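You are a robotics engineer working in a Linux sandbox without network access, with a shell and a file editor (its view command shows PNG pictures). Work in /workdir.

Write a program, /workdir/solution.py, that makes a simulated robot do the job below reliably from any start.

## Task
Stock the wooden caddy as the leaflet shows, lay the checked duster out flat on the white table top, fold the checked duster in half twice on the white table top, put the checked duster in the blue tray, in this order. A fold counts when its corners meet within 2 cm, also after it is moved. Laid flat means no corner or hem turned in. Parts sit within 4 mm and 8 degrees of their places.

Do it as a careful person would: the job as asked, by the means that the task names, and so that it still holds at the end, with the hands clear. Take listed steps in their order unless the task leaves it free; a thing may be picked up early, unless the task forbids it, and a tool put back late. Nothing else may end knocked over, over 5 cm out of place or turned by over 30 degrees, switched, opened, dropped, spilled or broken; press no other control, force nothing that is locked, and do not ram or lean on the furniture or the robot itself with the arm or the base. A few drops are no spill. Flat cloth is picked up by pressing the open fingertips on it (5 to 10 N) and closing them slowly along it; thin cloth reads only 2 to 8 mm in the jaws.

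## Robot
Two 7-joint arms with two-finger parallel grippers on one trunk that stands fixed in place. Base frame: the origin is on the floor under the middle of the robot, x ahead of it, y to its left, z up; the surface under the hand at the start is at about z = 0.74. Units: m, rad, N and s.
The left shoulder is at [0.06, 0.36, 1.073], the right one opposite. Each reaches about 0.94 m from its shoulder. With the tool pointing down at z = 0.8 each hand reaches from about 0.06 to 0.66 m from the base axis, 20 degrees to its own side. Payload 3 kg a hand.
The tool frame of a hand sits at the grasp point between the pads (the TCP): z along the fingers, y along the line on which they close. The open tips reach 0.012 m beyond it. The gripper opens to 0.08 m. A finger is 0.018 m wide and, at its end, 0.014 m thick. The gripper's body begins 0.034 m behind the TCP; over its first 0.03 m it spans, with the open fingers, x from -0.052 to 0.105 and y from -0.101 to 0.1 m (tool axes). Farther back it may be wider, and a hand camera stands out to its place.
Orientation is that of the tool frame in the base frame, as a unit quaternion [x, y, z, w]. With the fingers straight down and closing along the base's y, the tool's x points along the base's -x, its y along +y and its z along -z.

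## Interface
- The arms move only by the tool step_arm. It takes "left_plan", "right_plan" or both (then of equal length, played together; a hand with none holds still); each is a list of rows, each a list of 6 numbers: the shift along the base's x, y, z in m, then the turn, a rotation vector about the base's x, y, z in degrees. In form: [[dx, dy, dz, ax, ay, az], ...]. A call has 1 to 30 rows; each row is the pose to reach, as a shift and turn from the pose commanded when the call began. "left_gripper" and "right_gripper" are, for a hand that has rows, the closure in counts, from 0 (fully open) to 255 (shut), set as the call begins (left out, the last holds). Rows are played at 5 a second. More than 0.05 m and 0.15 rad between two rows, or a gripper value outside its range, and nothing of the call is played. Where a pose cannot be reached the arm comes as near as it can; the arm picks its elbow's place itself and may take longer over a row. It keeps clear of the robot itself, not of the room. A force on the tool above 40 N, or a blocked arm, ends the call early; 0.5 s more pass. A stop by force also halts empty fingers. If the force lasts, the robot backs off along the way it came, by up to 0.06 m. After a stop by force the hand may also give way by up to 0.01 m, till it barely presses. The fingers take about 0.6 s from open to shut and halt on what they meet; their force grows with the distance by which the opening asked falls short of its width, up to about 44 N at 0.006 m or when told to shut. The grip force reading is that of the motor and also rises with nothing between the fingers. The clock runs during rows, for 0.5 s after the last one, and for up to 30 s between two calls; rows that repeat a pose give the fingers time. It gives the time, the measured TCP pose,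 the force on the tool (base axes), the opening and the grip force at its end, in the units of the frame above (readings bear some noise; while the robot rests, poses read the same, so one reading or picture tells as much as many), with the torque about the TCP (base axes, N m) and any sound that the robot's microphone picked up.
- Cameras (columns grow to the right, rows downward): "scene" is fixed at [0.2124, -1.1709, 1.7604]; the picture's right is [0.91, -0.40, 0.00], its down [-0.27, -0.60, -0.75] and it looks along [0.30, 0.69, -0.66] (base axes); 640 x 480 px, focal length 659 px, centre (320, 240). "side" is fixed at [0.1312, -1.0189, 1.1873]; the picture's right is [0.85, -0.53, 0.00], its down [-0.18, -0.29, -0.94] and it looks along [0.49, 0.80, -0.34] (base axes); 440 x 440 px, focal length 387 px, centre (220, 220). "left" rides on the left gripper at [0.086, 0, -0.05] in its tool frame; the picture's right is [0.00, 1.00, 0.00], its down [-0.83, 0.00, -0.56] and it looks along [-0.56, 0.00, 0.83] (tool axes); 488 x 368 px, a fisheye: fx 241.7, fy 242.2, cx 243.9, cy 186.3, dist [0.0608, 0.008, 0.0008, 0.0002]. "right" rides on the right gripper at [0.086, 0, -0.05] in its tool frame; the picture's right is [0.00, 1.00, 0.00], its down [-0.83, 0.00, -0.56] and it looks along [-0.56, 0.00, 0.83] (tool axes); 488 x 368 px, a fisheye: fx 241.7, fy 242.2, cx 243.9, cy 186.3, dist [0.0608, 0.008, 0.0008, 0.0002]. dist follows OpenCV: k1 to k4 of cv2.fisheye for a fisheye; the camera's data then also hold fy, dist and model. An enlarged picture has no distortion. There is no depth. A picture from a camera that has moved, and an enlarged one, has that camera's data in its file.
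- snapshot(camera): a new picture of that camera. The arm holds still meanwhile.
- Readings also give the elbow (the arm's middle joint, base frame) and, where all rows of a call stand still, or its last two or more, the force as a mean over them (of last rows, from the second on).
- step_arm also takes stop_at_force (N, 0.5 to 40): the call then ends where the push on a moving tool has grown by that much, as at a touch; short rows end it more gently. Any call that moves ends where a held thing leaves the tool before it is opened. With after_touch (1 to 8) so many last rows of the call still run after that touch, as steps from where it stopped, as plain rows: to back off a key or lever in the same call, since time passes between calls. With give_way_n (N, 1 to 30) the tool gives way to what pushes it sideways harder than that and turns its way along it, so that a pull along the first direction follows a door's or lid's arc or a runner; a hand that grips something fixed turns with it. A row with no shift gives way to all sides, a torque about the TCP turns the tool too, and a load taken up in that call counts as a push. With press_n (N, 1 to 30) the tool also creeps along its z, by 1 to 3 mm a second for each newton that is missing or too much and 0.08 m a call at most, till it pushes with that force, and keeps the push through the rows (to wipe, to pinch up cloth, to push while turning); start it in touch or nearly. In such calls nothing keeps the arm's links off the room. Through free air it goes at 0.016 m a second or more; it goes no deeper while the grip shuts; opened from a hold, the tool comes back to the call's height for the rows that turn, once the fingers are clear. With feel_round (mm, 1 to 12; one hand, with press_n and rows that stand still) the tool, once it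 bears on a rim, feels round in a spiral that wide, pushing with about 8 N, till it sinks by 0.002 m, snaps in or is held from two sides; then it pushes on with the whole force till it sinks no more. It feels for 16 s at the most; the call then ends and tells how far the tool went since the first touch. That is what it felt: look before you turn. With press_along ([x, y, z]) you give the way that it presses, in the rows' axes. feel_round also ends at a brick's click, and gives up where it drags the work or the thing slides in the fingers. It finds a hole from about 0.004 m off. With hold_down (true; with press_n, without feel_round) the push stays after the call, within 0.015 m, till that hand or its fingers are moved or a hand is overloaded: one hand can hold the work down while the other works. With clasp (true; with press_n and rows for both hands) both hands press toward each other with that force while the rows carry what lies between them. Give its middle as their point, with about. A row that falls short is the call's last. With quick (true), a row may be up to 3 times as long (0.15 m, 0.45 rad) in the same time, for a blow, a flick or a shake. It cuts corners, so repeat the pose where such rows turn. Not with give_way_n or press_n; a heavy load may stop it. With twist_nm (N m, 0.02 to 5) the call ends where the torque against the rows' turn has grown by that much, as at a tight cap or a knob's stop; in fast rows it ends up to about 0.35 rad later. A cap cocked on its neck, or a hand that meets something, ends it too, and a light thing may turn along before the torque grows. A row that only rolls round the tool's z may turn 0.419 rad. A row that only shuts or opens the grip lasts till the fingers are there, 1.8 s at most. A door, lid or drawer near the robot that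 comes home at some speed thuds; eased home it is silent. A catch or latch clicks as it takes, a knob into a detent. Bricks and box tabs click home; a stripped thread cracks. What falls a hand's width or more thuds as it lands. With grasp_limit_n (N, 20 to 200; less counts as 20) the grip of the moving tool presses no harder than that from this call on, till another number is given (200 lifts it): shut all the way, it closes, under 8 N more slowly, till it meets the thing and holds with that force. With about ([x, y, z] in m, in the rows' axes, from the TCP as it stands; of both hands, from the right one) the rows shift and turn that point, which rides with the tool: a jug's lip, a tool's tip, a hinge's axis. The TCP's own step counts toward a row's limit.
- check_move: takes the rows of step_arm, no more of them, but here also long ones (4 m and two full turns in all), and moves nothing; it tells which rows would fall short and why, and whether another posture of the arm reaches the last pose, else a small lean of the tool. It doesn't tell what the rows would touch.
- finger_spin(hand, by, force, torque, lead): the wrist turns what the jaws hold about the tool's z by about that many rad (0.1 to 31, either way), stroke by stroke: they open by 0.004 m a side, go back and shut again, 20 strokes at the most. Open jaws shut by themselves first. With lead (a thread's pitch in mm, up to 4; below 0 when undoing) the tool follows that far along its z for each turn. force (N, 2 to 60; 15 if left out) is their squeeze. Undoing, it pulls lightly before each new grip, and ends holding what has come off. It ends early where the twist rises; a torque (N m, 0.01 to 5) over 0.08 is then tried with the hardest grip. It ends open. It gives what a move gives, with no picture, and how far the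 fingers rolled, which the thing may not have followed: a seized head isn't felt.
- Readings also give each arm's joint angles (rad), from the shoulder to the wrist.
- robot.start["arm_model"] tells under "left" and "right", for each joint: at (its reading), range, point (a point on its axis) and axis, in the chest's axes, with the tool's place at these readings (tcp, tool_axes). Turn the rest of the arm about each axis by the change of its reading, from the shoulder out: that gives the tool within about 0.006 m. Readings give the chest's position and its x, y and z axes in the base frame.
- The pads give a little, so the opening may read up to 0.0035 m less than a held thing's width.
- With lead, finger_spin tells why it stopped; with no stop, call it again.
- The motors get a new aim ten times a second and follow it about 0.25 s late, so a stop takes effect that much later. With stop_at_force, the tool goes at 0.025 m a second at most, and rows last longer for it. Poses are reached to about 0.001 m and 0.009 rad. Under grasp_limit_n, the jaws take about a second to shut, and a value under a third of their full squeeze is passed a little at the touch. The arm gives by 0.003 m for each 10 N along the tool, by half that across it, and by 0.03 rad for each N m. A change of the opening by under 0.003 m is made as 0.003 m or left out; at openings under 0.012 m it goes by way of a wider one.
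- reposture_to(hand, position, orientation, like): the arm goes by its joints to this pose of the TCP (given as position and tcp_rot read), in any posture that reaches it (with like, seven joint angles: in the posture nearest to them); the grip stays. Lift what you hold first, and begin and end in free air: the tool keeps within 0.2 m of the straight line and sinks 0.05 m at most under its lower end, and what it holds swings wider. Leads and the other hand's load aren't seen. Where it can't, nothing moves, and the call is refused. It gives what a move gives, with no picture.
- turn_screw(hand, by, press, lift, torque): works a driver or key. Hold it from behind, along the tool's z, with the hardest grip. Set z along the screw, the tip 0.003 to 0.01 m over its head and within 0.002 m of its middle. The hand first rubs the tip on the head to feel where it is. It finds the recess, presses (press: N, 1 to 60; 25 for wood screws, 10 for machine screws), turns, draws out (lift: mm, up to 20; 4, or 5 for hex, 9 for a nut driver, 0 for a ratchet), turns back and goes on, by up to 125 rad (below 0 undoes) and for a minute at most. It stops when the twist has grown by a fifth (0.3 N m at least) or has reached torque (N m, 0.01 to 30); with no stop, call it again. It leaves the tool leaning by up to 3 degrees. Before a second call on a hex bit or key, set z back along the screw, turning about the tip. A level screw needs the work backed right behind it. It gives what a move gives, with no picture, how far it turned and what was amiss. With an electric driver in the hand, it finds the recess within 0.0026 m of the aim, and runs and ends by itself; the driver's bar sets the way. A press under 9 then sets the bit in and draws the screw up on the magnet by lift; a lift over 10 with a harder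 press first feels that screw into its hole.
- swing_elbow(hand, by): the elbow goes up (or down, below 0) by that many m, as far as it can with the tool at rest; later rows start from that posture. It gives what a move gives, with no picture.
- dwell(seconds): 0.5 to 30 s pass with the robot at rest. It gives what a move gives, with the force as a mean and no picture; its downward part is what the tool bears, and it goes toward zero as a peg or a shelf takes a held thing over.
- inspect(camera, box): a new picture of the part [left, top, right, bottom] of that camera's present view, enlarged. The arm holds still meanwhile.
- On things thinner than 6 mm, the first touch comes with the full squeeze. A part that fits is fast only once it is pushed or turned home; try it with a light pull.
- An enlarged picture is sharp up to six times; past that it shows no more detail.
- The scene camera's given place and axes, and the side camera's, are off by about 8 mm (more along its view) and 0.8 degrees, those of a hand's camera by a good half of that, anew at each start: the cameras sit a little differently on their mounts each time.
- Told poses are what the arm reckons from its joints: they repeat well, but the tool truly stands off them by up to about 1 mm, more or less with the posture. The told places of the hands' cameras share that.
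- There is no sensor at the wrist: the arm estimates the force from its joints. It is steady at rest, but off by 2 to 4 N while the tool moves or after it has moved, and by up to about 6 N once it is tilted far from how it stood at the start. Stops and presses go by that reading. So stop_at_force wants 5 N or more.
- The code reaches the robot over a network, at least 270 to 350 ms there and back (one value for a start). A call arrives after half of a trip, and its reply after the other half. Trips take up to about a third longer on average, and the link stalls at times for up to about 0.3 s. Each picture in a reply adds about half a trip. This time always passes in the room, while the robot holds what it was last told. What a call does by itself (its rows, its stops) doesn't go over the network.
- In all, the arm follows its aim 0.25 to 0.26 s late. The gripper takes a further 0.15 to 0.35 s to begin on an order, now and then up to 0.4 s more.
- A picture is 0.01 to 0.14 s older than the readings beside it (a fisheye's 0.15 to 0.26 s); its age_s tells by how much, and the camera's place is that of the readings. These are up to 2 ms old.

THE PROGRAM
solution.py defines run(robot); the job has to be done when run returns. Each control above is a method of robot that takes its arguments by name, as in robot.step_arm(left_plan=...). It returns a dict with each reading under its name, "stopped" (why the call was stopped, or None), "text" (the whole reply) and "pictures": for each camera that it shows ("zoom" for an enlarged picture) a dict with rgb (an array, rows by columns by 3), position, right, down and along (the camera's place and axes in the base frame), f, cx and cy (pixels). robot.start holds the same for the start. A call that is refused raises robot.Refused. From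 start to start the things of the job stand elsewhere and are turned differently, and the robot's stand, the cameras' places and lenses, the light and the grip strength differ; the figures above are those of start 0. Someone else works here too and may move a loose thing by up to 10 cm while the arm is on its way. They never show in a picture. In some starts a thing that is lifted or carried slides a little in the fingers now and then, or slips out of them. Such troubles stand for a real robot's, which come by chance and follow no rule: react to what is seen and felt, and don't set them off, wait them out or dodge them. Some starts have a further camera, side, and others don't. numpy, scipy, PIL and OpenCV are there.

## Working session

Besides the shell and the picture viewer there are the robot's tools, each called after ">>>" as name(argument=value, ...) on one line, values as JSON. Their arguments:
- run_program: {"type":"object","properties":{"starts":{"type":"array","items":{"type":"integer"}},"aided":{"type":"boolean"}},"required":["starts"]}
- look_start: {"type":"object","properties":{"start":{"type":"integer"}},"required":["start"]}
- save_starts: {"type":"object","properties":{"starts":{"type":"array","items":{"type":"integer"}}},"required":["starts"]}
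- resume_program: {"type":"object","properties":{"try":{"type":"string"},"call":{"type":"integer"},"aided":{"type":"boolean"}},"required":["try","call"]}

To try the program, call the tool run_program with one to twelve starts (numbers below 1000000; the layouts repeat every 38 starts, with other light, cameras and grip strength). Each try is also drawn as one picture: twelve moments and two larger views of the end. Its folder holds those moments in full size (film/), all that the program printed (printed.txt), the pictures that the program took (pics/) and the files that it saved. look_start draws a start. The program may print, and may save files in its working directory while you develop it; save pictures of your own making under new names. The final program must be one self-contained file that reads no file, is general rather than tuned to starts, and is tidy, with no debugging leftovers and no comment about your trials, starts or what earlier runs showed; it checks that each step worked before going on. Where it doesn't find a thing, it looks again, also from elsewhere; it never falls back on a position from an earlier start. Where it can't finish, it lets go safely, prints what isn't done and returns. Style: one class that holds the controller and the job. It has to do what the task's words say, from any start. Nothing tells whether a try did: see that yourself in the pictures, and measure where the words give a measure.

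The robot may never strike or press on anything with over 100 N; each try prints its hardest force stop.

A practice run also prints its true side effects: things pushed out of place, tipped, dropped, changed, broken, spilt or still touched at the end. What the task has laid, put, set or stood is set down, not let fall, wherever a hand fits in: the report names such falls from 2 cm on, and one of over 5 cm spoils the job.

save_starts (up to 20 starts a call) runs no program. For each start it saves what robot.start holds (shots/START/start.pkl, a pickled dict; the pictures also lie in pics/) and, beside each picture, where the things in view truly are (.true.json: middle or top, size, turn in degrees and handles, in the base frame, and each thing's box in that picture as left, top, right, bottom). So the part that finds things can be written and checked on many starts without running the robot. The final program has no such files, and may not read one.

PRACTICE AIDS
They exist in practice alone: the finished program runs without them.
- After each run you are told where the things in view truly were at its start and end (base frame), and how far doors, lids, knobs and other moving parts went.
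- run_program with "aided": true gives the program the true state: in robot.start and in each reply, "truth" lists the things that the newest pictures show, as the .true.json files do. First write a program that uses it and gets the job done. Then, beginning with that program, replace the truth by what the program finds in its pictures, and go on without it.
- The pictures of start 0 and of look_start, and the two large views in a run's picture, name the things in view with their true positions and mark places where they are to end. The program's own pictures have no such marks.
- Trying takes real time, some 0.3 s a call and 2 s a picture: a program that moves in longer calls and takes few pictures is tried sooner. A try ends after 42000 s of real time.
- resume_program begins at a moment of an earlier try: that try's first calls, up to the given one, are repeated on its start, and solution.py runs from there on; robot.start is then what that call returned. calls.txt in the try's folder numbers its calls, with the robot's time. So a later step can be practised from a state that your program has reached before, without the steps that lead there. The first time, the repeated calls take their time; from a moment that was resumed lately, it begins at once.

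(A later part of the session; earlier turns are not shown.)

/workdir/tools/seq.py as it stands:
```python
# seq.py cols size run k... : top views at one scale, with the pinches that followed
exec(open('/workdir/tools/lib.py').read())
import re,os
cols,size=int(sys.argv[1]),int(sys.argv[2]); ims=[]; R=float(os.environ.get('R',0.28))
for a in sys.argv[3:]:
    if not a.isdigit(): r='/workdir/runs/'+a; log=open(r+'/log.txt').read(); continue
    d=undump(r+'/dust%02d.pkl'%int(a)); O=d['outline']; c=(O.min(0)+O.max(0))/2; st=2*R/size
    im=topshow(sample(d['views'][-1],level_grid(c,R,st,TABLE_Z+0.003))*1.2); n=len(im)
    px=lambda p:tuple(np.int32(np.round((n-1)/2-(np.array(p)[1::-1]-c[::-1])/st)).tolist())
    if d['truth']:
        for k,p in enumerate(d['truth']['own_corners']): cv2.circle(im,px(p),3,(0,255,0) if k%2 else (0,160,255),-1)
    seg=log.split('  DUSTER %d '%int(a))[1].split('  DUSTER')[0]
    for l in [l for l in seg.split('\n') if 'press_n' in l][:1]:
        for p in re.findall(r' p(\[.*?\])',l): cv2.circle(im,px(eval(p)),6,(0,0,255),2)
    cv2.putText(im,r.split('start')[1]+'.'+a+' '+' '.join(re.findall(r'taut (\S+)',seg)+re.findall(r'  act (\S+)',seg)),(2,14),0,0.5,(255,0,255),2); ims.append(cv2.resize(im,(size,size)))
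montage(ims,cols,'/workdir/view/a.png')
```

View /workdir/view/a.png

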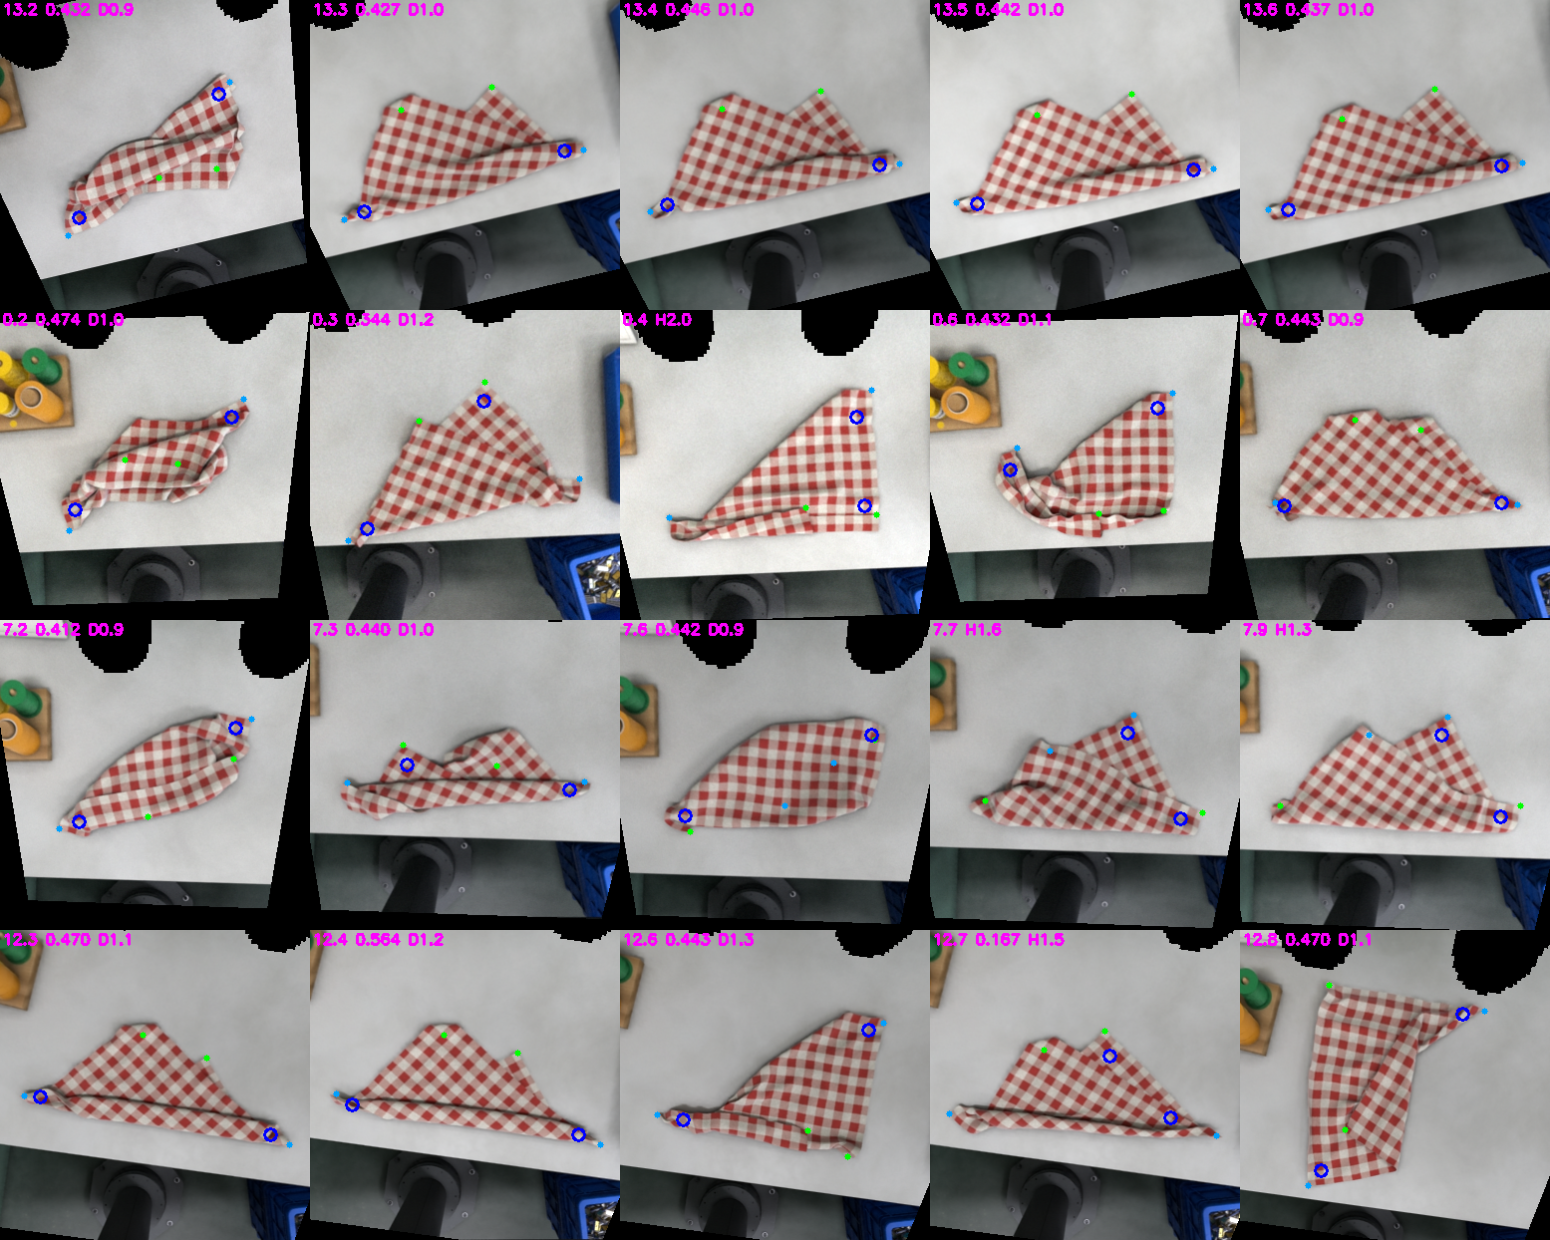

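```bash
cd /workdir && for r in 2 8 7 4 6 0; do echo == $r; grep -B7 "not in the fingers" runs/074_start$r/log.txt | grep -v "^--" | cut -c1-230 | awk '/laying/{print buf $0; buf=""; n++; if(n>=1) exit; next} /Trouble/{buf=""; next} {buf=buf $0 "\n"}'; done
```

```text
== 2
#284 599.7/947 repo  r n0 p[0.6613, -0.4329, 1.0391] f[1.4, 1.1, 2.4] w0.0422 dq 0.06 
#285 602.2/949 repo  r n0 p[0.8046, -0.1008, 0.8407] f[2.1, 1.6, 0.6] w0.0422 dq 0.00 
#286 604.3/950 step  l n6 p[0.7341, 0.2445, 0.7615] f[-0.5, -2.0, -0.8] w0.0425 r n6 p[0.8047, -0.101, 0.7613] f[1.3, 1.4, 2.8] w0.0422  
#287 606.1/953 step  l n5 p[0.735, 0.2446, 0.7546] f[-1.8, -1.7, 8.4] w0.0425 r n5 p[0.8052, -0.1009, 0.7573] f[1.4, 1.6, 7.1] w0.042  press_n 
  MOVED checked duster [0.654, 0.04, 0.742] [0.667, 0.045, 0.742] None None tilt None
#288 608.8/959 step  l n1 p[0.7352, 0.2442, 0.7546] f[0.2, -0.5, 6.6] w0.0024 r n1 p[0.8054, -0.1007, 0.7561] f[-1.0, 0.8, 8.5] w0.0  press_n 
#289 610.3/963 step  l n3 p[0.7341, 0.245, 0.7598] f[-0.3, -0.8, -0.4] w0.0022 r n3 p[0.8045, -0.1011, 0.7598] f[1.9, 1.6, 0.4] w0.0  
Trouble in laying the duster out: it is not in the fingers
== 8
#359 760.5/1371 repo  l n0 p[0.672, 0.3666, 1.0351] f[-0.3, 0.2, 0.6] w0.0422 dq 0.02 
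#360 763.1/1373 repo  l n0 p[0.8068, 0.0708, 0.8407] f[-0.7, -0.2, -0.2] w0.0422 dq 0.03 
#361 765.1/1375 step  l n6 p[0.807, 0.0716, 0.7607] f[0.0, -0.1, -0.3] w0.0422 r n6 p[0.7981, -0.1644, 0.7612] f[-0.2, 0.9, 0.7] w0.0419  
#362 767.0/1381 step  l n5 p[0.8079, 0.0718, 0.7573] f[-2.6, 0.0, 6.6] w0.0422 r n5 p[0.799, -0.1641, 0.7543] f[-2.4, -0.3, 7.8] w0.0419  press_n 
  MOVED checked duster [0.676, -0.055, 0.742] [0.692, -0.055, 0.743] None None tilt None
#363 769.4/1389 step  l n1 p[0.8084, 0.0713, 0.7564] f[-1.5, -0.8, 7.9] w0.0 r n1 p[0.7992, -0.1639, 0.7542] f[-0.4, -0.1, 7.9] w0.0032  press_n 
#364 770.8/1394 step  l n3 p[0.8069, 0.0711, 0.7605] f[-1.0, -0.7, -0.7] w0.0 r n3 p[0.7979, -0.1647, 0.7579] f[0.8, 0.5, -1.7] w0.0032  
Trouble in laying the duster out: it is not in the fingers
== 7
  act H1.6 [ 0.7555 -0.1398 -0.0307]
#299 647.1/1181 repo  r n0 p[0.4187, -0.3319, 0.841] f[1.1, 2.3, -0.4] w0.0416 dq 0.04 
#300 651.0/1184 repo  l n0 p[0.5856, -0.2299, 0.8409] f[2.9, -1.6, -1.5] w0.0416 dq 0.01 
#301 653.0/1186 step  l n6 p[0.5855, -0.2297, 0.7614] f[0.6, -0.6, -2.0] w0.0416 r n6 p[0.4195, -0.3319, 0.7611] f[-1.4, 1.5, 0.1] w0.0416  
#302 654.9/1191 step  l n5 p[0.5861, -0.2298, 0.7608] f[1.6, -0.2, -0.4] w0.0416 r n5 p[0.4205, -0.3313, 0.7561] f[2.8, 0.3, 0.8] w0.0416  press_n stopped in row 5 (right hand): the force on the tool passed its limit at 59 N (the 
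#303 660.7/1212 step  l n1 p[0.5877, -0.2314, 0.7569] f[2.2, -1.3, 8.8] w0.0 r n1 p[0.4215, -0.3312, 0.7562] f[0.2, -0.5, 6.9] w0.0049  press_n 
#304 662.6/1219 step  l n3 p[0.5866, -0.231, 0.759] f[1.3, -0.3, -1.1] w0.0 r n3 p[0.4202, -0.3309, 0.7627] f[1.3, -0.4, -0.2] w0.0024  
Trouble in laying the duster out: it is not in the fingers
== 4
#293 581.9/880 repo  r n0 p[0.8299, -0.1325, 0.9114] f[0.5, 0.7, 0.4] w0.0422 dq 0.02 
#294 583.2/881 repo  r n0 p[0.83, -0.1324, 0.8411] f[0.3, 1.2, 0.9] w0.0422 dq 0.02 
#295 585.2/882 step  l n6 p[0.7023, 0.0815, 0.7615] f[-0.3, -1.6, 0.3] w0.0418 r n6 p[0.8303, -0.1328, 0.7615] f[0.4, -0.6, 1.9] w0.0422  
#296 587.0/886 step  l n5 p[0.7029, 0.0812, 0.7552] f[-0.3, 0.7, 7.7] w0.0418 r n5 p[0.8308, -0.1329, 0.7598] f[-0.6, -0.6, 9.4] w0.0422  press_n 
  MOVED checked duster [0.633, -0.106, 0.744] [0.644, -0.101, 0.744] None None tilt None
#297 592.8/899 step  l n1 p[0.7036, 0.0812, 0.7553] f[1.3, -1.2, 7.9] w0.0038 r n1 p[0.831, -0.1327, 0.7563] f[-0.3, -1.7, 7.8] w0.0  press_n 
#298 594.7/904 step  l n3 p[0.7017, 0.0814, 0.7591] f[-0.5, -0.5, -0.4] w0.0023 r n3 p[0.8303, -0.1324, 0.7607] f[0.3, -0.6, 0.2] w0.0  
Trouble in laying the duster out: it is not in the fingers
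== 6
#263 500.0/702 step  l n5 p[0.4608, -0.2621, 0.756] f[0.9, 2.0, 8.4] w0.0422 r n5 p[0.6198, -0.1881, 0.7566] f[1.5, 0.5, 5.0] w0.0416  press_n 
  MOVED checked duster [0.499, -0.088, 0.745] [0.5, -0.1, 0.744] None None tilt None
#264 505.8/725 step  l n1 p[0.4609, -0.2625, 0.756] f[1.0, 1.8, 7.8] w0.0038 r n1 p[0.621, -0.1879, 0.7564] f[-2.0, -0.2, 9.4] w0.0029  press_n 
#265 507.7/732 step  l n3 p[0.4605, -0.261, 0.7605] f[-0.4, -0.9, -0.6] w0.0022 r n3 p[0.6194, -0.1884, 0.7617] f[-0.5, 1.3, 0.8] w0.0026  
#266 513.7/759 step  l n25 p[0.8353, -0.0199, 1.1332] f[2.7, -2.5, -0.8] w0.0022 r n25 p[0.9183, -0.174, 1.1344] f[0.9, 0.3, 2.4] w0.0029  
#267 516.8/770 step  l n13 p[0.8079, 0.0299, 1.134] f[1.0, -0.6, -0.1] w0.0022 r n13 p[0.9179, -0.1744, 1.1343] f[1.1, 0.0, 0.9] w0.0  stop_at_force stopped in row 13 (right hand): the held thing left the tool; the commanded pose 
#268 517.9/773 step  l n1 p[0.8101, 0.0244, 1.1337] f[0.7, 0.9, 0.0] w0.0022 r n1 p[0.9155, -0.1697, 1.1348] f[1.0, -1.2, 1.9] w0.0  
Trouble in laying the duster out: it is not in the fingers
== 0
#263 504.8/810 repo  l n0 p[0.6616, 0.1258, 1.0333] f[0.0, -1.1, 0.3] w0.0416 dq 0.02 
#264 507.4/811 repo  l n0 p[0.5065, -0.3602, 0.8405] f[1.2, 0.6, -0.3] w0.0416 dq 0.01 
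#265 510.5/813 repo  r n0 p[0.6783, -0.346, 0.841] f[-0.3, -1.9, 0.6] w0.0422 dq 0.01 
#266 512.5/816 step  l n6 p[0.5073, -0.3605, 0.7653] f[0.4, 0.6, 6.2] w0.0414 r n6 p[0.6782, -0.3458, 0.7611] f[-1.1, -1.8, 2.8] w0.0422  
#267 514.3/821 step  l n5 p[0.5072, -0.3605, 0.7652] f[1.0, 0.6, 7.8] w0.0414 r n5 p[0.678, -0.3456, 0.756] f[-1.6, -1.5, 4.5] w0.0422  press_n 
#268 516.6/828 step  l n1 p[0.5066, -0.3612, 0.7588] f[-0.8, -0.2, 8.9] w0.0 r n1 p[0.6792, -0.3455, 0.7559] f[-1.1, -0.2, 8.2] w0.002  press_n 
#269 518.0/833 step  l n3 p[0.507, -0.36, 0.7619] f[-0.7, -0.3, -0.4] w0.0 r n3 p[0.6783, -0.3457, 0.7614] f[-0.6, 0.0, -1.7] w0.002  
Trouble in laying the duster out: it is not in the fingers
```

```bash
cd /workdir && for r in 1 7 12; do echo == $r; grep -n -i -B2 -A1 "force on\|blocked\|above 40\|overload" runs/074_start$r/log.txt | cut -c1-260 | head -24; done; grep -h Trouble runs/074_*/log.txt | sort | uniq -c
```

```text
== 1
292-#230 427.5/559 step  l n3 p[0.5661, -0.0798, 0.7592] f[0.3, -0.8, -0.8] w0.0027 r n3 p[0.5481, -0.4097, 0.7595] f[1.2, -0.4, -1.2] w0.0034  
293-#231 432.1/579 step  l n18 p[0.8126, 0.009, 1.0391] f[-0.9, 0.2, 0.3] w0.0027 r n18 p[0.7579, -0.3155, 1.0386] f[0.8, 0.3, -1.9] w0.0034  
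294:#232 434.3/588 step  l n13 p[0.8149, 0.0275, 1.0391] f[-0.9, -2.4, -0.1] w0.0027 r n13 p[0.7544, -0.3348, 1.0397] f[0.8, 3.3, -0.1] w0.0034  stop_at_force stopped in row 7 (right hand): the force on the tool changed by as much as was asked; the commanded p
295-#233 435.3/592 step  l n1 p[0.8155, 0.023, 1.0388] f[-0.6, -0.1, -0.3] w0.0027 r n1 p[0.7555, -0.3302, 1.0392] f[0.5, 1.1, -1.2] w0.0034  
--
322-#252 487.5/729 step  l n3 p[0.642, 0.0131, 0.7576] f[0.2, 0.2, 0.2] w0.0027 r n3 p[0.4151, -0.2772, 0.7616] f[-0.2, -1.2, -0.8] w0.0023  
323-#253 492.5/753 step  l n21 p[0.8117, 0.0089, 1.0389] f[-1.1, -0.3, 1.2] w0.0027 r n21 p[0.7516, -0.3546, 1.0388] f[0.1, 0.5, -0.8] w0.0023  
324:#254 495.3/765 step  l n13 p[0.8168, 0.0414, 1.0388] f[-1.2, -4.0, 0.1] w0.0027 r n13 p[0.7449, -0.3886, 1.0386] f[0.8, 3.6, -2.4] w0.0023  stop_at_force stopped in row 10 (right hand): the force on the tool changed by as much as was asked; the commanded p
325-#255 496.3/769 step  l n1 p[0.8163, 0.0369, 1.0392] f[-0.9, -0.9, -0.4] w0.0027 r n1 p[0.7464, -0.3839, 1.039] f[-0.7, 0.7, -0.9] w0.0023  
--
349-#272 541.0/860 step  l n3 p[0.4815, 0.0732, 0.7583] f[-0.2, -0.2, 1.1] w0.0027 r n3 p[0.4375, -0.3084, 0.7604] f[-0.8, -0.1, -1.3] w0.0038  
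350-#273 546.5/878 step  l n22 p[0.8107, -0.0024, 1.0388] f[-1.6, -1.0, 0.5] w0.0027 r n22 p[0.746, -0.383, 1.0387] f[0.4, -0.6, -1.7] w0.0038  
351:#274 548.1/882 step  l n13 p[0.8121, 0.008, 1.039] f[-0.8, 0.5, 0.6] w0.0027 r n13 p[0.7446, -0.3934, 1.0382] f[1.1, 2.6, -0.3] w0.0038  stop_at_force stopped in row 4 (right hand): the force on the tool changed by as much as was asked; the commanded pose 
352-#275 549.2/885 step  l n1 p[0.8114, 0.0022, 1.0393] f[-0.8, 1.3, -1.0] w0.0027 r n1 p[0.746, -0.3881, 1.0385] f[1.8, 1.1, -0.7] w0.0038  
--
377-#292 591.5/977 step  l n3 p[0.4982, 0.0278, 0.7577] f[0.6, -0.4, -0.4] w0.0034 r n3 p[0.5081, -0.2668, 0.7594] f[0.0, -0.5, -1.9] w0.0023  
378-#293 596.7/1000 step  l n21 p[0.8093, -0.0079, 1.0394] f[-1.5, 0.5, -2.6] w0.0034 r n21 p[0.7606, -0.2986, 1.0395] f[1.4, 0.4, -1.4] w0.0023  
379:#294 598.9/1008 step  l n13 p[0.8115, 0.0131, 1.0394] f[-0.6, -2.2, -0.7] w0.0034 r n13 p[0.7573, -0.3207, 1.0393] f[1.2, 2.8, -1.5] w0.0023  stop_at_force stopped in row 7 (left hand): the force on the tool changed by as much as was asked; the commanded p
380-#295 599.9/1011 step  l n1 p[0.8124, 0.0081, 1.0393] f[-0.7, -0.1, 0.2] w0.0034 r n1 p[0.7579, -0.3154, 1.0394] f[1.4, 0.4, -1.7] w0.0023  
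--
404-#312 641.9/1093 step  l n3 p[0.6542, 0.0491, 0.7579] f[0.2, -0.2, 0.0] w0.0023 r n3 p[0.6514, -0.2956, 0.7597] f[0.3, -0.1, -2.3] w0.0034  
405-#313 647.2/1112 step  l n22 p[0.3516, 0.0525, 1.0334] f[0.8, -1.3, -1.6] w0.0023 r n22 p[0.2946, -0.2864, 1.0337] f[0.5, -0.9, -1.0] w0.0034  
406:#314 648.9/1117 step  l n13 p[0.353, 0.0634, 1.0334] f[-0.5, -2.1, -0.2] w0.0023 r n13 p[0.2928, -0.2967, 1.0341] f[0.5, -0.4, -1.0] w0.0034  stop_at_force stopped in row 4 (left hand): the force on the tool changed by as much as was asked; the commanded p
407-#315 650.0/1119 step  l n1 p[0.3525, 0.0573, 1.0335] f[-0.2, 0.3, -0.1] w0.0023 r n1 p[0.2941, -0.2912, 1.0338] f[0.2, -1.2, -1.3] w0.0034  
== 7
158-#130 227.9/238 step  l n6 p[0.6268, 0.3255, 0.8025] f[1.4, -2.0, -0.8] w0.0357  
159-#131 229.3/239 step  l n3 p[0.6278, 0.3249, 0.8034] f[0.4, -1.2, -1.5] w0.0357  
160:#132 231.0/242 step  l n4 p[0.6274, 0.325, 0.7964] f[0.2, -2.5, -0.2] w0.0357  stop_at_force stopped in row 4 (left hand): the force on the tool changed by as much as was asked; the commanded pose now lies on the row's line, as far along as the tool got
161-  left [-0.0191  0.3895  9.099 ] 0.0
--
268-#212 412.3/589 step  l n3 p[0.4721, 0.0512, 0.7598] f[1.3, -2.5, -1.9] w0.0038 r n3 p[0.6534, -0.2544, 0.759] f[-0.2, -0.2, -2.4] w0.0024  
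269-#213 417.1/616 step  l n20 p[0.7714, -0.0036, 1.0392] f[-0.7, -0.4, -1.8] w0.0038 r n20 p[0.7605, -0.3575, 1.0384] f[-0.1, 0.8, -1.6] w0.0024  
270:#214 419.8/631 step  l n13 p[0.7735, 0.0315, 1.0392] f[1.0, -3.5, -1.6] w0.0038 r n13 p[0.7596, -0.3921, 1.0389] f[-0.1, 2.0, -1.5] w0.0024  stop_at_force stopped in row 10 (left hand): the force on the tool changed by as much as was asked; the commanded p
271-#215 420.8/634 step  l n1 p[0.7727, 0.0256, 1.0388] f[0.4, -2.6, -2.7] w0.0038 r n1 p[0.7601, -0.3867, 1.039] f[0.9, 2.5, -2.4] w0.0024  
--
293-#229 459.5/718 step  l n6 p[0.4978, -0.0654, 0.7606] f[1.8, -1.1, -0.9] w0.0416 r n6 p[0.4497, -0.381, 0.761] f[0.2, 0.8, -2.2] w0.0423  
294-#230 461.4/726 step  l n5 p[0.4981, -0.0654, 0.7546] f[0.1, -2.3, 6.2] w0.0416 r n5 p[0.4492, -0.381, 0.7526] f[-1.4, 1.0, 8.5] w0.0423  press_n 
295:#231 462.7/732 step  l n1 p[0.4985, -0.0657, 0.7551] f[0.5, -1.3, 1.0] w0.0287 r n1 p[0.4458, -0.3802, 0.753] f[-7.5, 1.0, -3.5] w0.0143  press_n stopped in row 1 (right hand): the force on the tool passed its limit at 56 N (the readings are from after the
296-#232 465.1/741 step  l n3 p[0.4982, -0.066, 0.7645] f[-0.7, -1.7, -3.4] w0.0018 r n3 p[0.4497, -0.3811, 0.762] f[0.1, -0.4, -2.6] w0.0304  
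--
367-#284 610.1/1091 step  l n3 p[0.4765, 0.0523, 0.7601] f[0.2, -2.6, -2.0] w0.0046 r n3 p[0.6336, -0.3115, 0.7609] f[0.3, 1.4, 0.8] w0.0018  
368-#285 614.8/1112 step  l n19 p[0.7717, -0.0014, 1.0391] f[0.4, -1.6, -1.8] w0.0046 r n19 p[0.7594, -0.3983, 1.0388] f[1.0, 0.1, -1.4] w0.0018  
369:#286 617.4/1119 step  l n13 p[0.7724, 0.0264, 1.039] f[0.3, -6.2, -2.0] w0.0046 r n13 p[0.7591, -0.4276, 1.0386] f[0.5, 4.9, 0.9] w0.0018  stop_at_force stopped in row 9 (right hand): the force on the tool changed by as much as was asked; the commanded pos
370-#287 618.5/1122 step  l n1 p[0.7719, 0.0216, 1.0383] f[1.1, -1.8, -2.0] w0.0046 r n1 p[0.7588, -0.4224, 1.0387] f[0.2, 2.3, -0.6] w0.0018  
--
391-#300 651.0/1184 repo  l n0 p[0.5856, -0.2299, 0.8409] f[2.9, -1.6, -1.5] w0.0416 dq 0.01 
392-#301 653.0/1186 step  l n6 p[0.5855, -0.2297, 0.7614] f[0.6, -0.6, -2.0] w0.0416 r n6 p[0.4195, -0.3319, 0.7611] f[-1.4, 1.5, 0.1] w0.0416  
393:#302 654.9/1191 step  l n5 p[0.5861, -0.2298, 0.7608] f[1.6, -0.2, -0.4] w0.0416 r n5 p[0.4205, -0.3313, 0.7561] f[2.8, 0.3, 0.8] w0.0416  press_n stopped in row 5 (right hand): the force on the tool passed its limit at 59 N (the readings are from after th
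394-#303 660.7/1212 step  l n1 p[0.5877, -0.2314, 0.7569] f[2.2, -1.3, 8.8] w0.0 r n1 p[0.4215, -0.3312, 0.7562] f[0.2, -0.5, 6.9] w0.0049  press_n 
== 12
313-#245 461.9/576 step  l n3 p[0.5883, -0.0248, 0.7596] f[2.6, -0.1, 0.4] w0.0023 r n3 p[0.5675, -0.3929, 0.761] f[-0.4, -1.0, -1.6] w0.003  
314-#246 466.1/594 step  l n17 p[0.8002, 0.0036, 1.0399] f[3.0, 0.0, 2.2] w0.0023 r n17 p[0.7494, -0.3616, 1.0394] f[-1.3, -0.5, 0.0] w0.003  
315:#247 469.3/606 step  l n13 p[0.8062, 0.0465, 1.0394] f[2.5, -0.9, 1.8] w0.0023 r n13 p[0.7434, -0.4047, 1.0385] f[-0.7, 1.1, -1.0] w0.003  stop_at_force stopped in row 11 (right hand): the force on the tool changed by as much as was asked; the commanded po
316-#248 470.4/610 step  l n1 p[0.806, 0.0414, 1.0392] f[2.3, 0.1, 2.2] w0.0023 r n1 p[0.7443, -0.3998, 1.0384] f[-1.3, 0.3, -0.8] w0.003  
--
337-#262 505.5/685 step  l n6 p[0.5044, 0.0993, 0.761] f[2.1, 0.4, 1.1] w0.0426 r n6 p[0.4304, -0.3467, 0.761] f[-1.1, 1.7, 0.1] w0.0418  
338-#263 507.4/690 step  l n5 p[0.5042, 0.0997, 0.7529] f[-1.9, 1.4, 7.4] w0.0422 r n5 p[0.4305, -0.3473, 0.7525] f[-2.6, 1.4, 9.4] w0.0422  press_n 
339:#264 508.6/695 step  l n1 p[0.5041, 0.0994, 0.7529] f[-0.2, 1.0, 4.8] w0.003 r n1 p[0.4313, -0.3476, 0.7523] f[-1.3, 0.6, 2.2] w0.022  press_n stopped in row 1 (left hand): the force on the tool passed its limit at 40 N (the readings are from after the sto
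340-#265 510.1/702 step  l n3 p[0.5048, 0.0992, 0.7615] f[0.9, -0.5, 0.7] w0.003 r n3 p[0.4305, -0.3469, 0.7615] f[0.0, -0.6, -0.8] w0.0042  
341-#266 515.2/728 step  l n21 p[0.8003, 0.0054, 1.0393] f[3.1, -0.4, 2.0] w0.003 r n21 p[0.7378, -0.4436, 1.039] f[-2.3, 0.3, -0.5] w0.0042  
342:#267 517.1/739 step  l n13 p[0.8031, 0.02, 1.0398] f[1.1, -0.9, 0.6] w0.003 r n13 p[0.7357, -0.4577, 1.039] f[0.0, 2.1, 0.4] w0.0042  stop_at_force stopped in row 5 (right hand): the force on the tool changed by as much as was asked; the commanded pose now
343-#268 518.4/745 step  l n1 p[0.802, 0.0147, 1.0392] f[0.4, 1.5, 1.1] w0.003 r n1 p[0.7369, -0.452, 1.0388] f[-0.6, -0.3, 0.0] w0.0042  
--
346-  MOVED checked duster [0.519, -0.191, 0.772] [0.474, -0.185, 0.747] None None tilt None
347-#270 526.1/789 step  l n9 p[0.4744, 0.0599, 0.7599] f[1.3, 0.0, -0.7] w0.003 r n9 p[0.4096, -0.4058, 0.7597] f[-0.2, 1.0, -0.8] w0.0042  
348:#271 527.6/798 step  l n5 p[0.4745, 0.0598, 0.7529] f[-0.3, 1.0, 0.2] w0.003 r n5 p[0.4099, -0.4061, 0.7552] f[0.0, -0.3, -1.5] w0.0042  press_n stopped in row 4 (left hand): the force on the tool passed its limit at 40 N (the readings are from after the s
349-#272 529.1/802 step  l n1 p[0.4745, 0.0598, 0.7529] f[-0.3, 1.6, 0.2] w0.0422 r n1 p[0.4099, -0.406, 0.7552] f[-0.1, -0.9, -1.4] w0.0422  press_n 
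--
364-#282 552.8/823 step  l n6 p[0.4698, 0.0428, 0.7606] f[-0.1, -0.2, 1.3] w0.0422 r n6 p[0.4101, -0.3962, 0.7607] f[-0.4, 0.3, -0.2] w0.0422  
365-#283 554.7/827 step  l n5 p[0.4694, 0.043, 0.7531] f[1.6, -1.0, 2.4] w0.0422 r n5 p[0.411, -0.3965, 0.7525] f[-1.8, 0.1, 8.1] w0.0422  press_n 
366:#284 556.0/830 step  l n1 p[0.4707, 0.0425, 0.7536] f[1.2, 0.5, 2.5] w0.0034 r n1 p[0.4105, -0.3962, 0.7525] f[-0.7, -1.4, 1.4] w0.027  press_n stopped in row 1 (right hand): the force on the tool passed its limit at 77 N (the readings are from after the s
367-#285 557.5/835 step  l n3 p[0.4706, 0.0427, 0.7624] f[0.3, 0.8, -0.3] w0.0034 r n3 p[0.4103, -0.3961, 0.7611] f[-0.6, -0.1, -2.5] w0.027  
--
393-#304 605.9/937 step  l n3 p[0.4718, 0.1132, 0.7623] f[1.3, 0.7, 1.9] w0.0046 r n3 p[0.7379, 0.0029, 0.761] f[-1.4, -0.4, 0.2] w0.0099  
     13 Trouble in laying the duster out: it is not in the fingers
      1 Trouble in laying the duster out: stopped in row 9 (left hand): the held thing left the tool; the commanded pose is now the measured one
     11 Trouble it would not lie flat
      1 Trouble its corners do not meet
      1 Trouble with the amber tape roll: stopped (left hand): the held thing left the tool; the commanded pose is now the measured one
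      1 Trouble with the amber tape roll: stopped in row 5 (left hand): the held thing left the tool; the commanded pose is now the measured one
      2 Trouble with the amber tape roll: the fingers met something on the way down
      1 Trouble with the red pot: the fingers did not close on it
      1 Trouble with the white spool: the fingers did not close on it
      1 Trouble with the yellow spool: stopped in row 4 (left hand): the held thing left the tool; the commanded pose is now the measured one
```

```bash
cd /workdir && cat > tools/spikes.py <<'E'
import sys,re,glob,numpy as np
rows=[]
for f in sorted(sum((glob.glob(a+'/log.txt') for a in sys.argv[1:]),[])):
    prev={}
    for l in open(f):
        if not l.startswith('#') or ' step ' not in l: continue
        H=re.findall(r'([lr]) n(\d+) p(\[.*?\]) f(\[.*?\]) w(\S+)',l)
        m=re.search(r'\((l|r)\w+ hand\): the force on the tool passed its limit at (\d+)',l)
        for h,n,p,fo,w in H:
            z=eval(p)[2]; w=float(w); pz,pw=prev.get(h,(0,0)); prev[h]=(z,w)
            hit=int(m[2]) if m and m[1]==h else 0
            kind='other' if 'press_n' not in l else 'close' if w<pw-0.004 else 'open' if w>pw+0.004 else 'pressO' if w>0.02 else 'pressC'
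            if kind!='other' or hit: rows.append((kind,pz if kind in('close','open') else z,hit,f.split('/')[1]+l.split()[0],w))
for k in ('pressO','close','pressC','open','other'):
    for lo,hi in ((0,.7528),(.7528,.7534),(.7534,.754),(.754,.755),(.755,.757),(.757,2)):
        R=[r for r in rows if r[0]==k and lo<=r[1]<hi]
        if R: print(k,lo,len(R),[(r[2],r[3]) for r in R if r[2]][:9])
E
python3 tools/spikes.py 'runs/0[3-7]*'; grep -h "passed its limit" runs/074_start7/log.txt | head -1 | cut -c150-
```

```text
pressO 0 39 []
pressO 0.7528 141 [(40, '060_start2#218'), (42, '060_start2#349')]
pressO 0.7534 287 [(56, '060_start1#1125')]
pressO 0.754 559 [(70, '060_start7#536'), (68, '060_start7#618'), (50, '060_start7#728'), (67, '074_start1#330'), (68, '074_start1#371')]
pressO 0.755 380 [(55, '060_start7#552'), (51, '060_start7#799'), (59, '074_start7#302')]
pressO 0.757 122 []
close 0 10 [(77, '074_start12#284'), (56, '074_start7#231')]
close 0.7528 26 [(40, '044_start0#9'), (40, '074_start12#264')]
close 0.7534 87 [(48, '060_start1#1295'), (62, '060_start7#538')]
close 0.754 249 [(46, '059_start9#214'), (63, '074_start1#331'), (60, '074_start1#372')]
close 0.755 251 []
close 0.757 80 [(55, '074_start7#337')]
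pressC 0 3 []
pressC 0.7528 10 [(40, '074_start12#271')]
pressC 0.7534 30 []
pressC 0.754 93 [(50, '060_start7#584'), (60, '060_start7#628'), (59, '060_start7#875')]
pressC 0.755 209 []
pressC 0.757 170 []
open 0 5 []
open 0.7528 10 []
open 0.7534 25 []
open 0.754 90 []
open 0.755 207 []
open 0.757 165 []
other 0.754 1 [(46, '030_start34#102')]
other 0.757 5 [(157, '060_start2#270'), (95, '060_start2#490'), (40, '060_start4#351'), (132, '060_start8#568'), (110, '060_start8#851')]
pped in row 1 (right hand): the force on the tool passed its limit at 56 N (the readings are from after the stop); the commanded pose is now the measured one
```

```bash
cd /workdir && for x in 060_start2:270 060_start2:490 060_start8:568 060_start8:851 060_start7:536 060_start7:618 074_start1:330 074_start1:371 074_start7:337; do r=${x%:*}; n=${x#*:}; echo == $x; grep -h "^#$((n-1)) \|^#$n " runs/$r/log.txt | cut -c1-250 | sed 's/stopped in//; s/the force on the tool passed its limit//; s/(the read.*//'; done; grep -n "^330\b\|^ *330" runs/074_start1/calls.txt | cut -c1-600; R=0.3 python3 tools/seq.py 4 380 074_start1 7 9 074_start7 3 7 9 074_start12 4 5 074_start8 8
```

```text
== 060_start2:270
#269 585.4/988 step  l n11 p[0.8324, 0.2116, 0.814] f[-0.5, -0.8, -1.1] w0.0024 r n11 p[0.8751, 0.005, 0.8136] f[0.1, 3.0, 1.5] w0.0022  
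#270 587.4/996 step  l n4 p[0.8322, 0.2113, 0.7679] f[-0.1, -2.0, -0.4] w0.0024 r n4 p[0.881, 0.0087, 0.7908] f[2.0, 4.4, 3.7] w0.0022   row 4 (right hand):  at 157 N 
== 060_start2:490
#489 1159.9/2400 step  l n11 p[0.8452, 0.148, 0.8141] f[-0.2, -1.7, -2.2] w0.0024 r n11 p[0.8856, -0.0496, 0.8146] f[0.6, 3.6, 2.2] w0.0024  
#490 1161.8/2406 step  l n4 p[0.8441, 0.1478, 0.771] f[0.3, -3.2, -1.3] w0.0024 r n4 p[0.8865, -0.0483, 0.7963] f[7.9, 7.1, 27.0] w0.0024   row 4 (right hand):  at 95 N 
== 060_start8:568
#567 1304.6/2688 step  l n11 p[0.8935, 0.0408, 0.8141] f[-1.7, -0.7, 0.1] w0.0032 r n11 p[0.8835, -0.1817, 0.8136] f[0.8, -0.6, -0.7] w0.0026  
#568 1306.3/2695 step  l n4 p[0.896, 0.0386, 0.7881] f[-0.5, -0.7, 3.7] w0.0032 r n4 p[0.8834, -0.1806, 0.774] f[1.7, 0.5, -0.4] w0.0026   row 4 (left hand):  at 132 N 
== 060_start8:851
#850 2022.6/4106 step  l n11 p[0.8961, 0.0374, 0.8137] f[-1.5, -1.2, -0.1] w0.0032 r n11 p[0.8874, -0.1808, 0.8142] f[0.0, 0.6, -0.7] w0.0032  
#851 2024.2/4112 step  l n4 p[0.898, 0.0377, 0.7876] f[0.2, -1.2, 1.6] w0.0032 r n4 p[0.8873, -0.1808, 0.7825] f[1.5, 0.6, -1.1] w0.0032   row 4 (left hand):  at 110 N 
== 060_start7:536
#535 1276.4/2526 step  l n6 p[0.5187, -0.0632, 0.7618] f[0.0, -0.2, 1.3] w0.0458 r n6 p[0.3837, -0.324, 0.7622] f[0.7, 0.8, -0.7] w0.0462  
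#536 1278.4/2532 step  l n5 p[0.5184, -0.0633, 0.7556] f[1.2, -1.2, 0.0] w0.0458 r n5 p[0.3839, -0.3247, 0.7547] f[2.7, 1.8, 0.1] w0.0462  press_n  row 5 (right hand):  at 70 N 
== 060_start7:618
#617 1486.4/2980 step  l n6 p[0.636, -0.0824, 0.7617] f[1.5, -0.2, -0.1] w0.0462 r n6 p[0.4421, -0.2834, 0.7624] f[-0.1, 1.0, -0.2] w0.0462  
#618 1488.5/2983 step  l n5 p[0.6375, -0.0836, 0.7554] f[0.8, -0.7, -0.3] w0.0462 r n5 p[0.4422, -0.2832, 0.7549] f[-0.8, 1.2, -0.1] w0.0462  press_n  row 5 (right hand):  at 68 N 
== 074_start1:330
#329 686.1/1177 step  l n6 p[0.4649, 0.0522, 0.7611] f[0.3, 0.6, 1.0] w0.0426 r n6 p[0.4081, -0.2908, 0.7609] f[0.6, 0.7, -0.7] w0.0414  
#330 688.0/1182 step  l n5 p[0.4651, 0.0522, 0.7535] f[-0.4, -0.4, 0.8] w0.0426 r n5 p[0.4095, -0.2908, 0.7547] f[2.8, 0.2, 0.7] w0.0414  press_n  row 5 (right hand):  at 67 N 
== 074_start1:371
#370 787.7/1378 step  l n6 p[0.4583, 0.0472, 0.7613] f[-0.4, -1.4, 0.7] w0.0426 r n6 p[0.408, -0.2944, 0.7616] f[-0.4, 0.7, -1.2] w0.0422  
#371 789.6/1383 step  l n5 p[0.4586, 0.0472, 0.7534] f[0.2, -0.4, 1.4] w0.0327 r n5 p[0.4089, -0.2947, 0.7545] f[1.8, -0.4, 0.3] w0.0422  press_n  row 5 (right hand):  at 68 N 
== 074_start7:337
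#336 745.1/1380 step  l n6 p[0.5872, -0.2508, 0.763] f[0.8, -0.3, 1.5] w0.0413 r n6 p[0.4276, -0.3663, 0.761] f[0.2, 1.8, -0.9] w0.0423  
#337 747.1/1386 step  l n5 p[0.5875, -0.2507, 0.7629] f[1.8, -1.7, 0.8] w0.0416 r n5 p[0.4285, -0.3655, 0.7568] f[-0.8, 0.1, -0.9] w0.0325  press_n  row 5 (right hand):  at 55 N 
330:330 688.0 s step_arm
```

View /workdir/view/a.png

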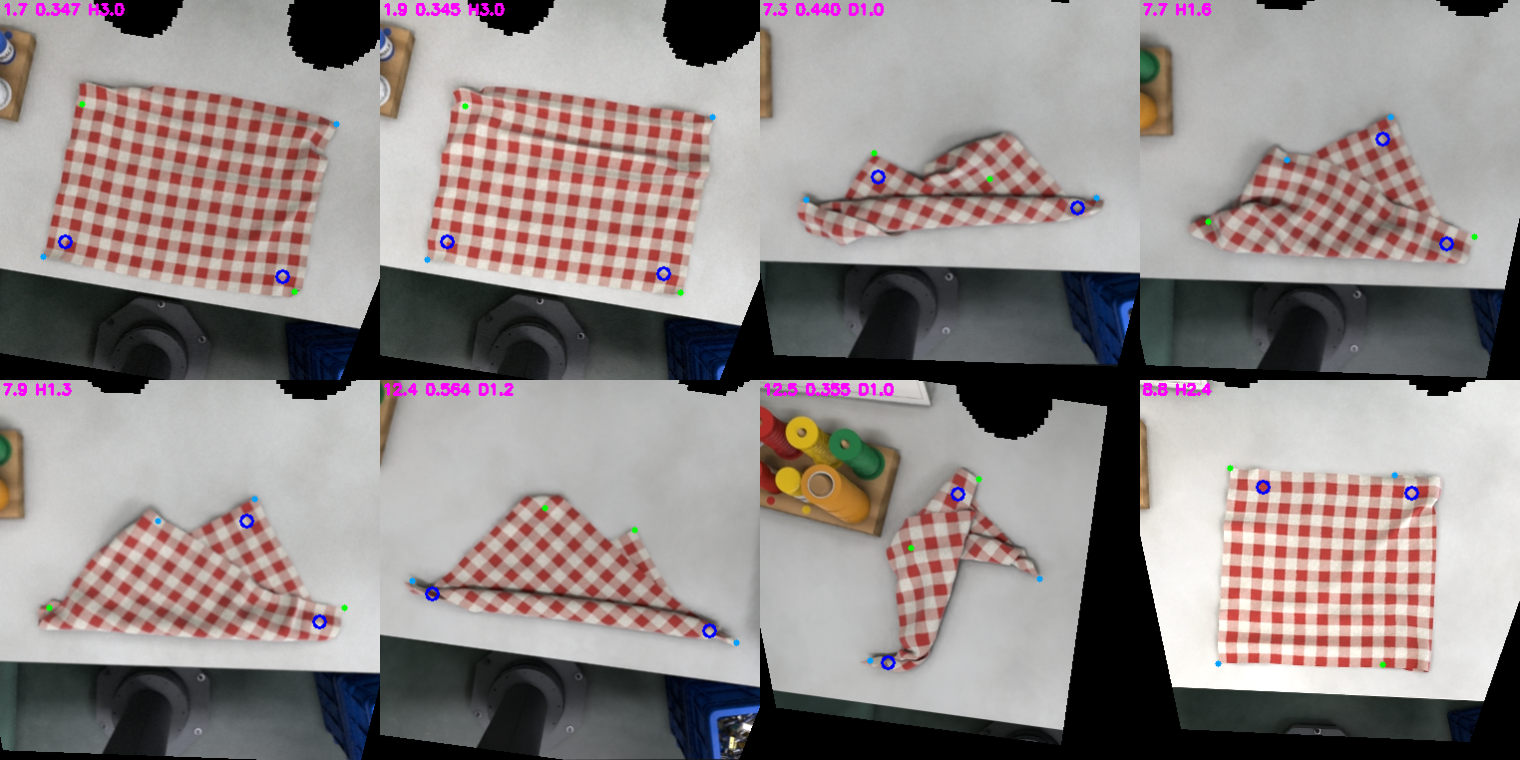

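```bash
cd /workdir && cat > tools/spikes.py <<'E'
import sys,re,glob,numpy as np
rows=[]
for f in sorted(sum((glob.glob(a+'/log.txt') for a in sys.argv[1:]),[])):
    for l in open(f):
        if not l.startswith('#') or ' step ' not in l or 'press_n' not in l: continue
        H=re.findall(r'([lr]) n(\d+) p(\[.*?\]) f(\[.*?\]) w(\S+)',l)
        m=re.search(r'\((l|r)\w+ hand\): the force on the tool passed its limit at (\d+)',l)
        for h,n,p,fo,w in H:
            p=np.array(eval(p)); d=np.hypot(*(p[:2]-[0.06,0.36 if h=='l' else -0.36]))
            if p[2]<0.77: rows.append((h,d,int(m[2]) if m and m[1]==h else 0,len(H),f.split('/')[1].replace('_start','s')+l.split()[0],p[2]))
for h in 'lr':
  for n in (1,2):
    for lo,hi in ((0,.3),(.3,.33),(.33,.36),(.36,.4),(.4,.45),(.45,.5),(.5,.6),(.6,1)):
        R=[r for r in rows if r[0]==h and lo<=r[1]<hi and r[3]==n]
        if R: print(h,n,lo,len(R),[(r[2],r[4],float(r[5])) for r in R if r[2]][:9])
E
python3 tools/spikes.py 'runs/0[3-7]*'
```

```text
l 1 0.45 2 []
l 1 0.5 88 []
l 1 0.6 115 []
l 2 0.36 2 []
l 2 0.4 62 []
l 2 0.45 106 [(40, '060s2#218', 0.753), (42, '060s2#349', 0.7529)]
l 2 0.5 394 [(40, '074s12#264', 0.7529), (40, '074s12#271', 0.7529)]
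l 2 0.6 746 []
r 1 0.4 5 []
r 1 0.45 41 []
r 1 0.5 129 []
r 1 0.6 230 []
r 2 0 1 []
r 2 0.3 6 [(70, '060s7#536', 0.7547)]
r 2 0.33 39 [(62, '060s7#538', 0.7552), (51, '060s7#799', 0.7557), (67, '074s1#330', 0.7547), (63, '074s1#331', 0.7537), (68, '074s1#371', 0.7545), (60, '074s1#372', 0.7533), (77, '074s12#284', 0.7525)]
r 2 0.36 138 [(56, '060s1#1125', 0.7538), (48, '060s1#1295', 0.7538), (55, '060s7#552', 0.7565), (50, '060s7#584', 0.7541), (68, '060s7#618', 0.7549), (60, '060s7#628', 0.7545), (50, '060s7#728', 0.7546), (59, '060s7#875', 0.7543), (56, '074s7#231', 0.753)]
r 2 0.4 83 []
r 2 0.45 130 []
r 2 0.5 416 [(46, '059s9#214', 0.7548)]
r 2 0.6 496 [(40, '044s0#9', 0.7532)]
```

```bash
cd /workdir && grep "  FOLD" runs/0*/log.txt | sed 's/runs.//; s/.log.txt: *FOLD//; s/_start/s/' | cut -c1-170; grep "  L \|STAGE stowed\|STAGE home" runs/0[3-6]*/log.txt | sed 's/runs.//; s/.log.txt://; s/_start/s/; s/\[\[.*\]\]//' | cut -c1-110 | tail -40
```

```text
060s1 s70 p10 | s 4,-2 -10,-24 | p 0,-6 -8,-25 w3,3 | h 2,-5 -10,-20 | l 0,-1 -16,-23 | e -2,-1 -21,-23 max 314
060s1 s70 p16 | s 20,10 -6,-3 | p 20,12 -5,-4 w5,3 | h 15,14 -7,2 | l 13,3 -6,4 | e 4,2 -11,4 max 24
060s13 s50 p10 | s 2,-2 -5,12 | p 9,17 -18,25 w3,3 | h 4,1 0,12 | l 9,8 -1,11 | e 10,8 -2,11 max 324
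060s13 s80 p16 | s 5,0 -14,-11 | p -6,-4 -16,-10 w3,4 | h -4,-6 -18,-3 | l 3,-4 -14,-5 | e -2,-4 -16,-4 max 19
060s14 s70 p10 | s -3,-19 0,-13 | p 0,-17 0,-14 w3,3 | h -2,-12 -1,-11 | l -2,-8 -1,-11 | e -3,-8 -2,-11 max 322
060s7 s70 p10 | s 8,5 2,15 | p 8,7 2,10 w4,4 | h 14,19 -3,23 | l 14,18 -1,17 | e 13,18 -1,17 max 328
060s7 s70 p16 | s -1,-5 32,-22 | p 7,-7 42,-24 w5,4 | h 18,-11 56,-32 | l 24,-14 56,-30 | e 23,-14 52,-30 max 65
074s9 s60 p10 | s 2,2 0,7 | p 8,5 2,8 w4,2 | h 16,12 0,21 | l 19,6 16,9 | e 17,6 14,9 max 322
074s9 s70 p16 | s 8,-1 -7,2 | p 20,-8 -3,0 w3,3 | h 34,-14 1,-2 | l 38,-16 6,3 | e 34,-16 5,3 max 55
031s34  L pinched  adj [279.   7. 273.  12.] max 282 0.766 0.43
031s34  L hang  adj [17. 21. 44. 14.] max 44 0.93 0.08
031s34  L laid  adj [ 6.  6. 38. 31.] max 38 0.777 0.24
031s34  L opened  adj [ 6.  7. 38. 31.] max 38 0.771 0.25
031s34  L swept  adj [ 7.  6. 37. 31.] max 37 0.768 0.27
031s34  L free  adj [ 7.  6. 37. 31.] max 37 0.768 0.27
032s34  L before  adj [311.   9. 311.  10.] max 316 0.755 0.5
032s34  L pinched  adj [303.   8. 279.  28.] max 307 0.767 0.47
032s34  L hang  adj [191.  76. 256. 229.] max 272 1.029 0.12
032s34  L half  adj [102.  79. 118. 206.] max 206 0.882 0.22
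032s34  L over  adj [103.  78.  47. 138.] max 181 0.782 0.24
034s34  L before  adj [311.   9. 311.  10.] max 316 0.755 0.5
034s34  L pinched  adj [258.   7. 251.  15.] max 262 0.782 0.42
034s34  L hang  adj [222.  38. 226.  23.] max 241 1.029 0.05
034s34  L half  adj [136.  45. 130.  22.] max 147 0.882 0.25
034s34  L over  adj [67. 45. 28. 23.] max 67 0.793 0.24
035s34  L before  adj [311.   9. 311.  10.] max 316 0.755 0.5
035s34  L slid  adj [312.   9. 314.  14.] max 318 0.753 0.5
035s34  L free  adj [310.   8. 313.  10.] max 315 0.753 0.51
036s34  L before  adj [311.   9. 311.  10.] max 316 0.755 0.5
036s34  L pinched  adj [244.   9. 245.   6.] max 248 0.779 0.41
036s34  L hang  adj [13. 21. 44. 14.] max 44 0.802 0.07
036s34  L laid  adj [8. 7. 7. 1.] max 8 0.784 0.21
036s34  L opened  adj [9. 8. 7. 1.] max 9 0.781 0.22
036s34  L swept  adj [9. 8. 7. 1.] max 9 0.757 0.25
036s34  L free  adj [9. 8. 7. 1.] max 9 0.757 0.25
037s34  L before  adj [9. 8. 7. 1.] max 9 0.757 0.25
037s34  L pinched  adj [ 9.  7. 14.  8.] max 14 0.776 0.2
037s34  L hang  adj [  8. 100. 101.   4.] max 101 0.921 0.15
037s34  L laid  adj [12. 55. 82. 19.] max 82 0.823 0.2
037s34  L opened  adj [ 5. 54. 81. 28.] max 81 0.823 0.22
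037s34  L free  adj [ 4. 54. 81. 28.] max 81 0.823 0.22
039s34  L before  adj [9. 8. 7. 1.] max 9 0.757 0.25
039s34  L pinched  adj [8. 6. 6. 4.] max 8 0.784 0.17
039s34  L hang  adj [ 3. 17. 21.  4.] max 21 0.844 0.08
039s34  L laid  adj [ 4.  6. 10.  2.] max 10 0.801 0.16
039s34  L opened  adj [ 5.  6. 11.  2.] max 11 0.765 0.25
039s34  L free  adj [ 5.  6. 11.  2.] max 11 0.765 0.25
060s13STAGE stowed 0.02202271554554526
060s13STAGE home 0.02161018278497432
```

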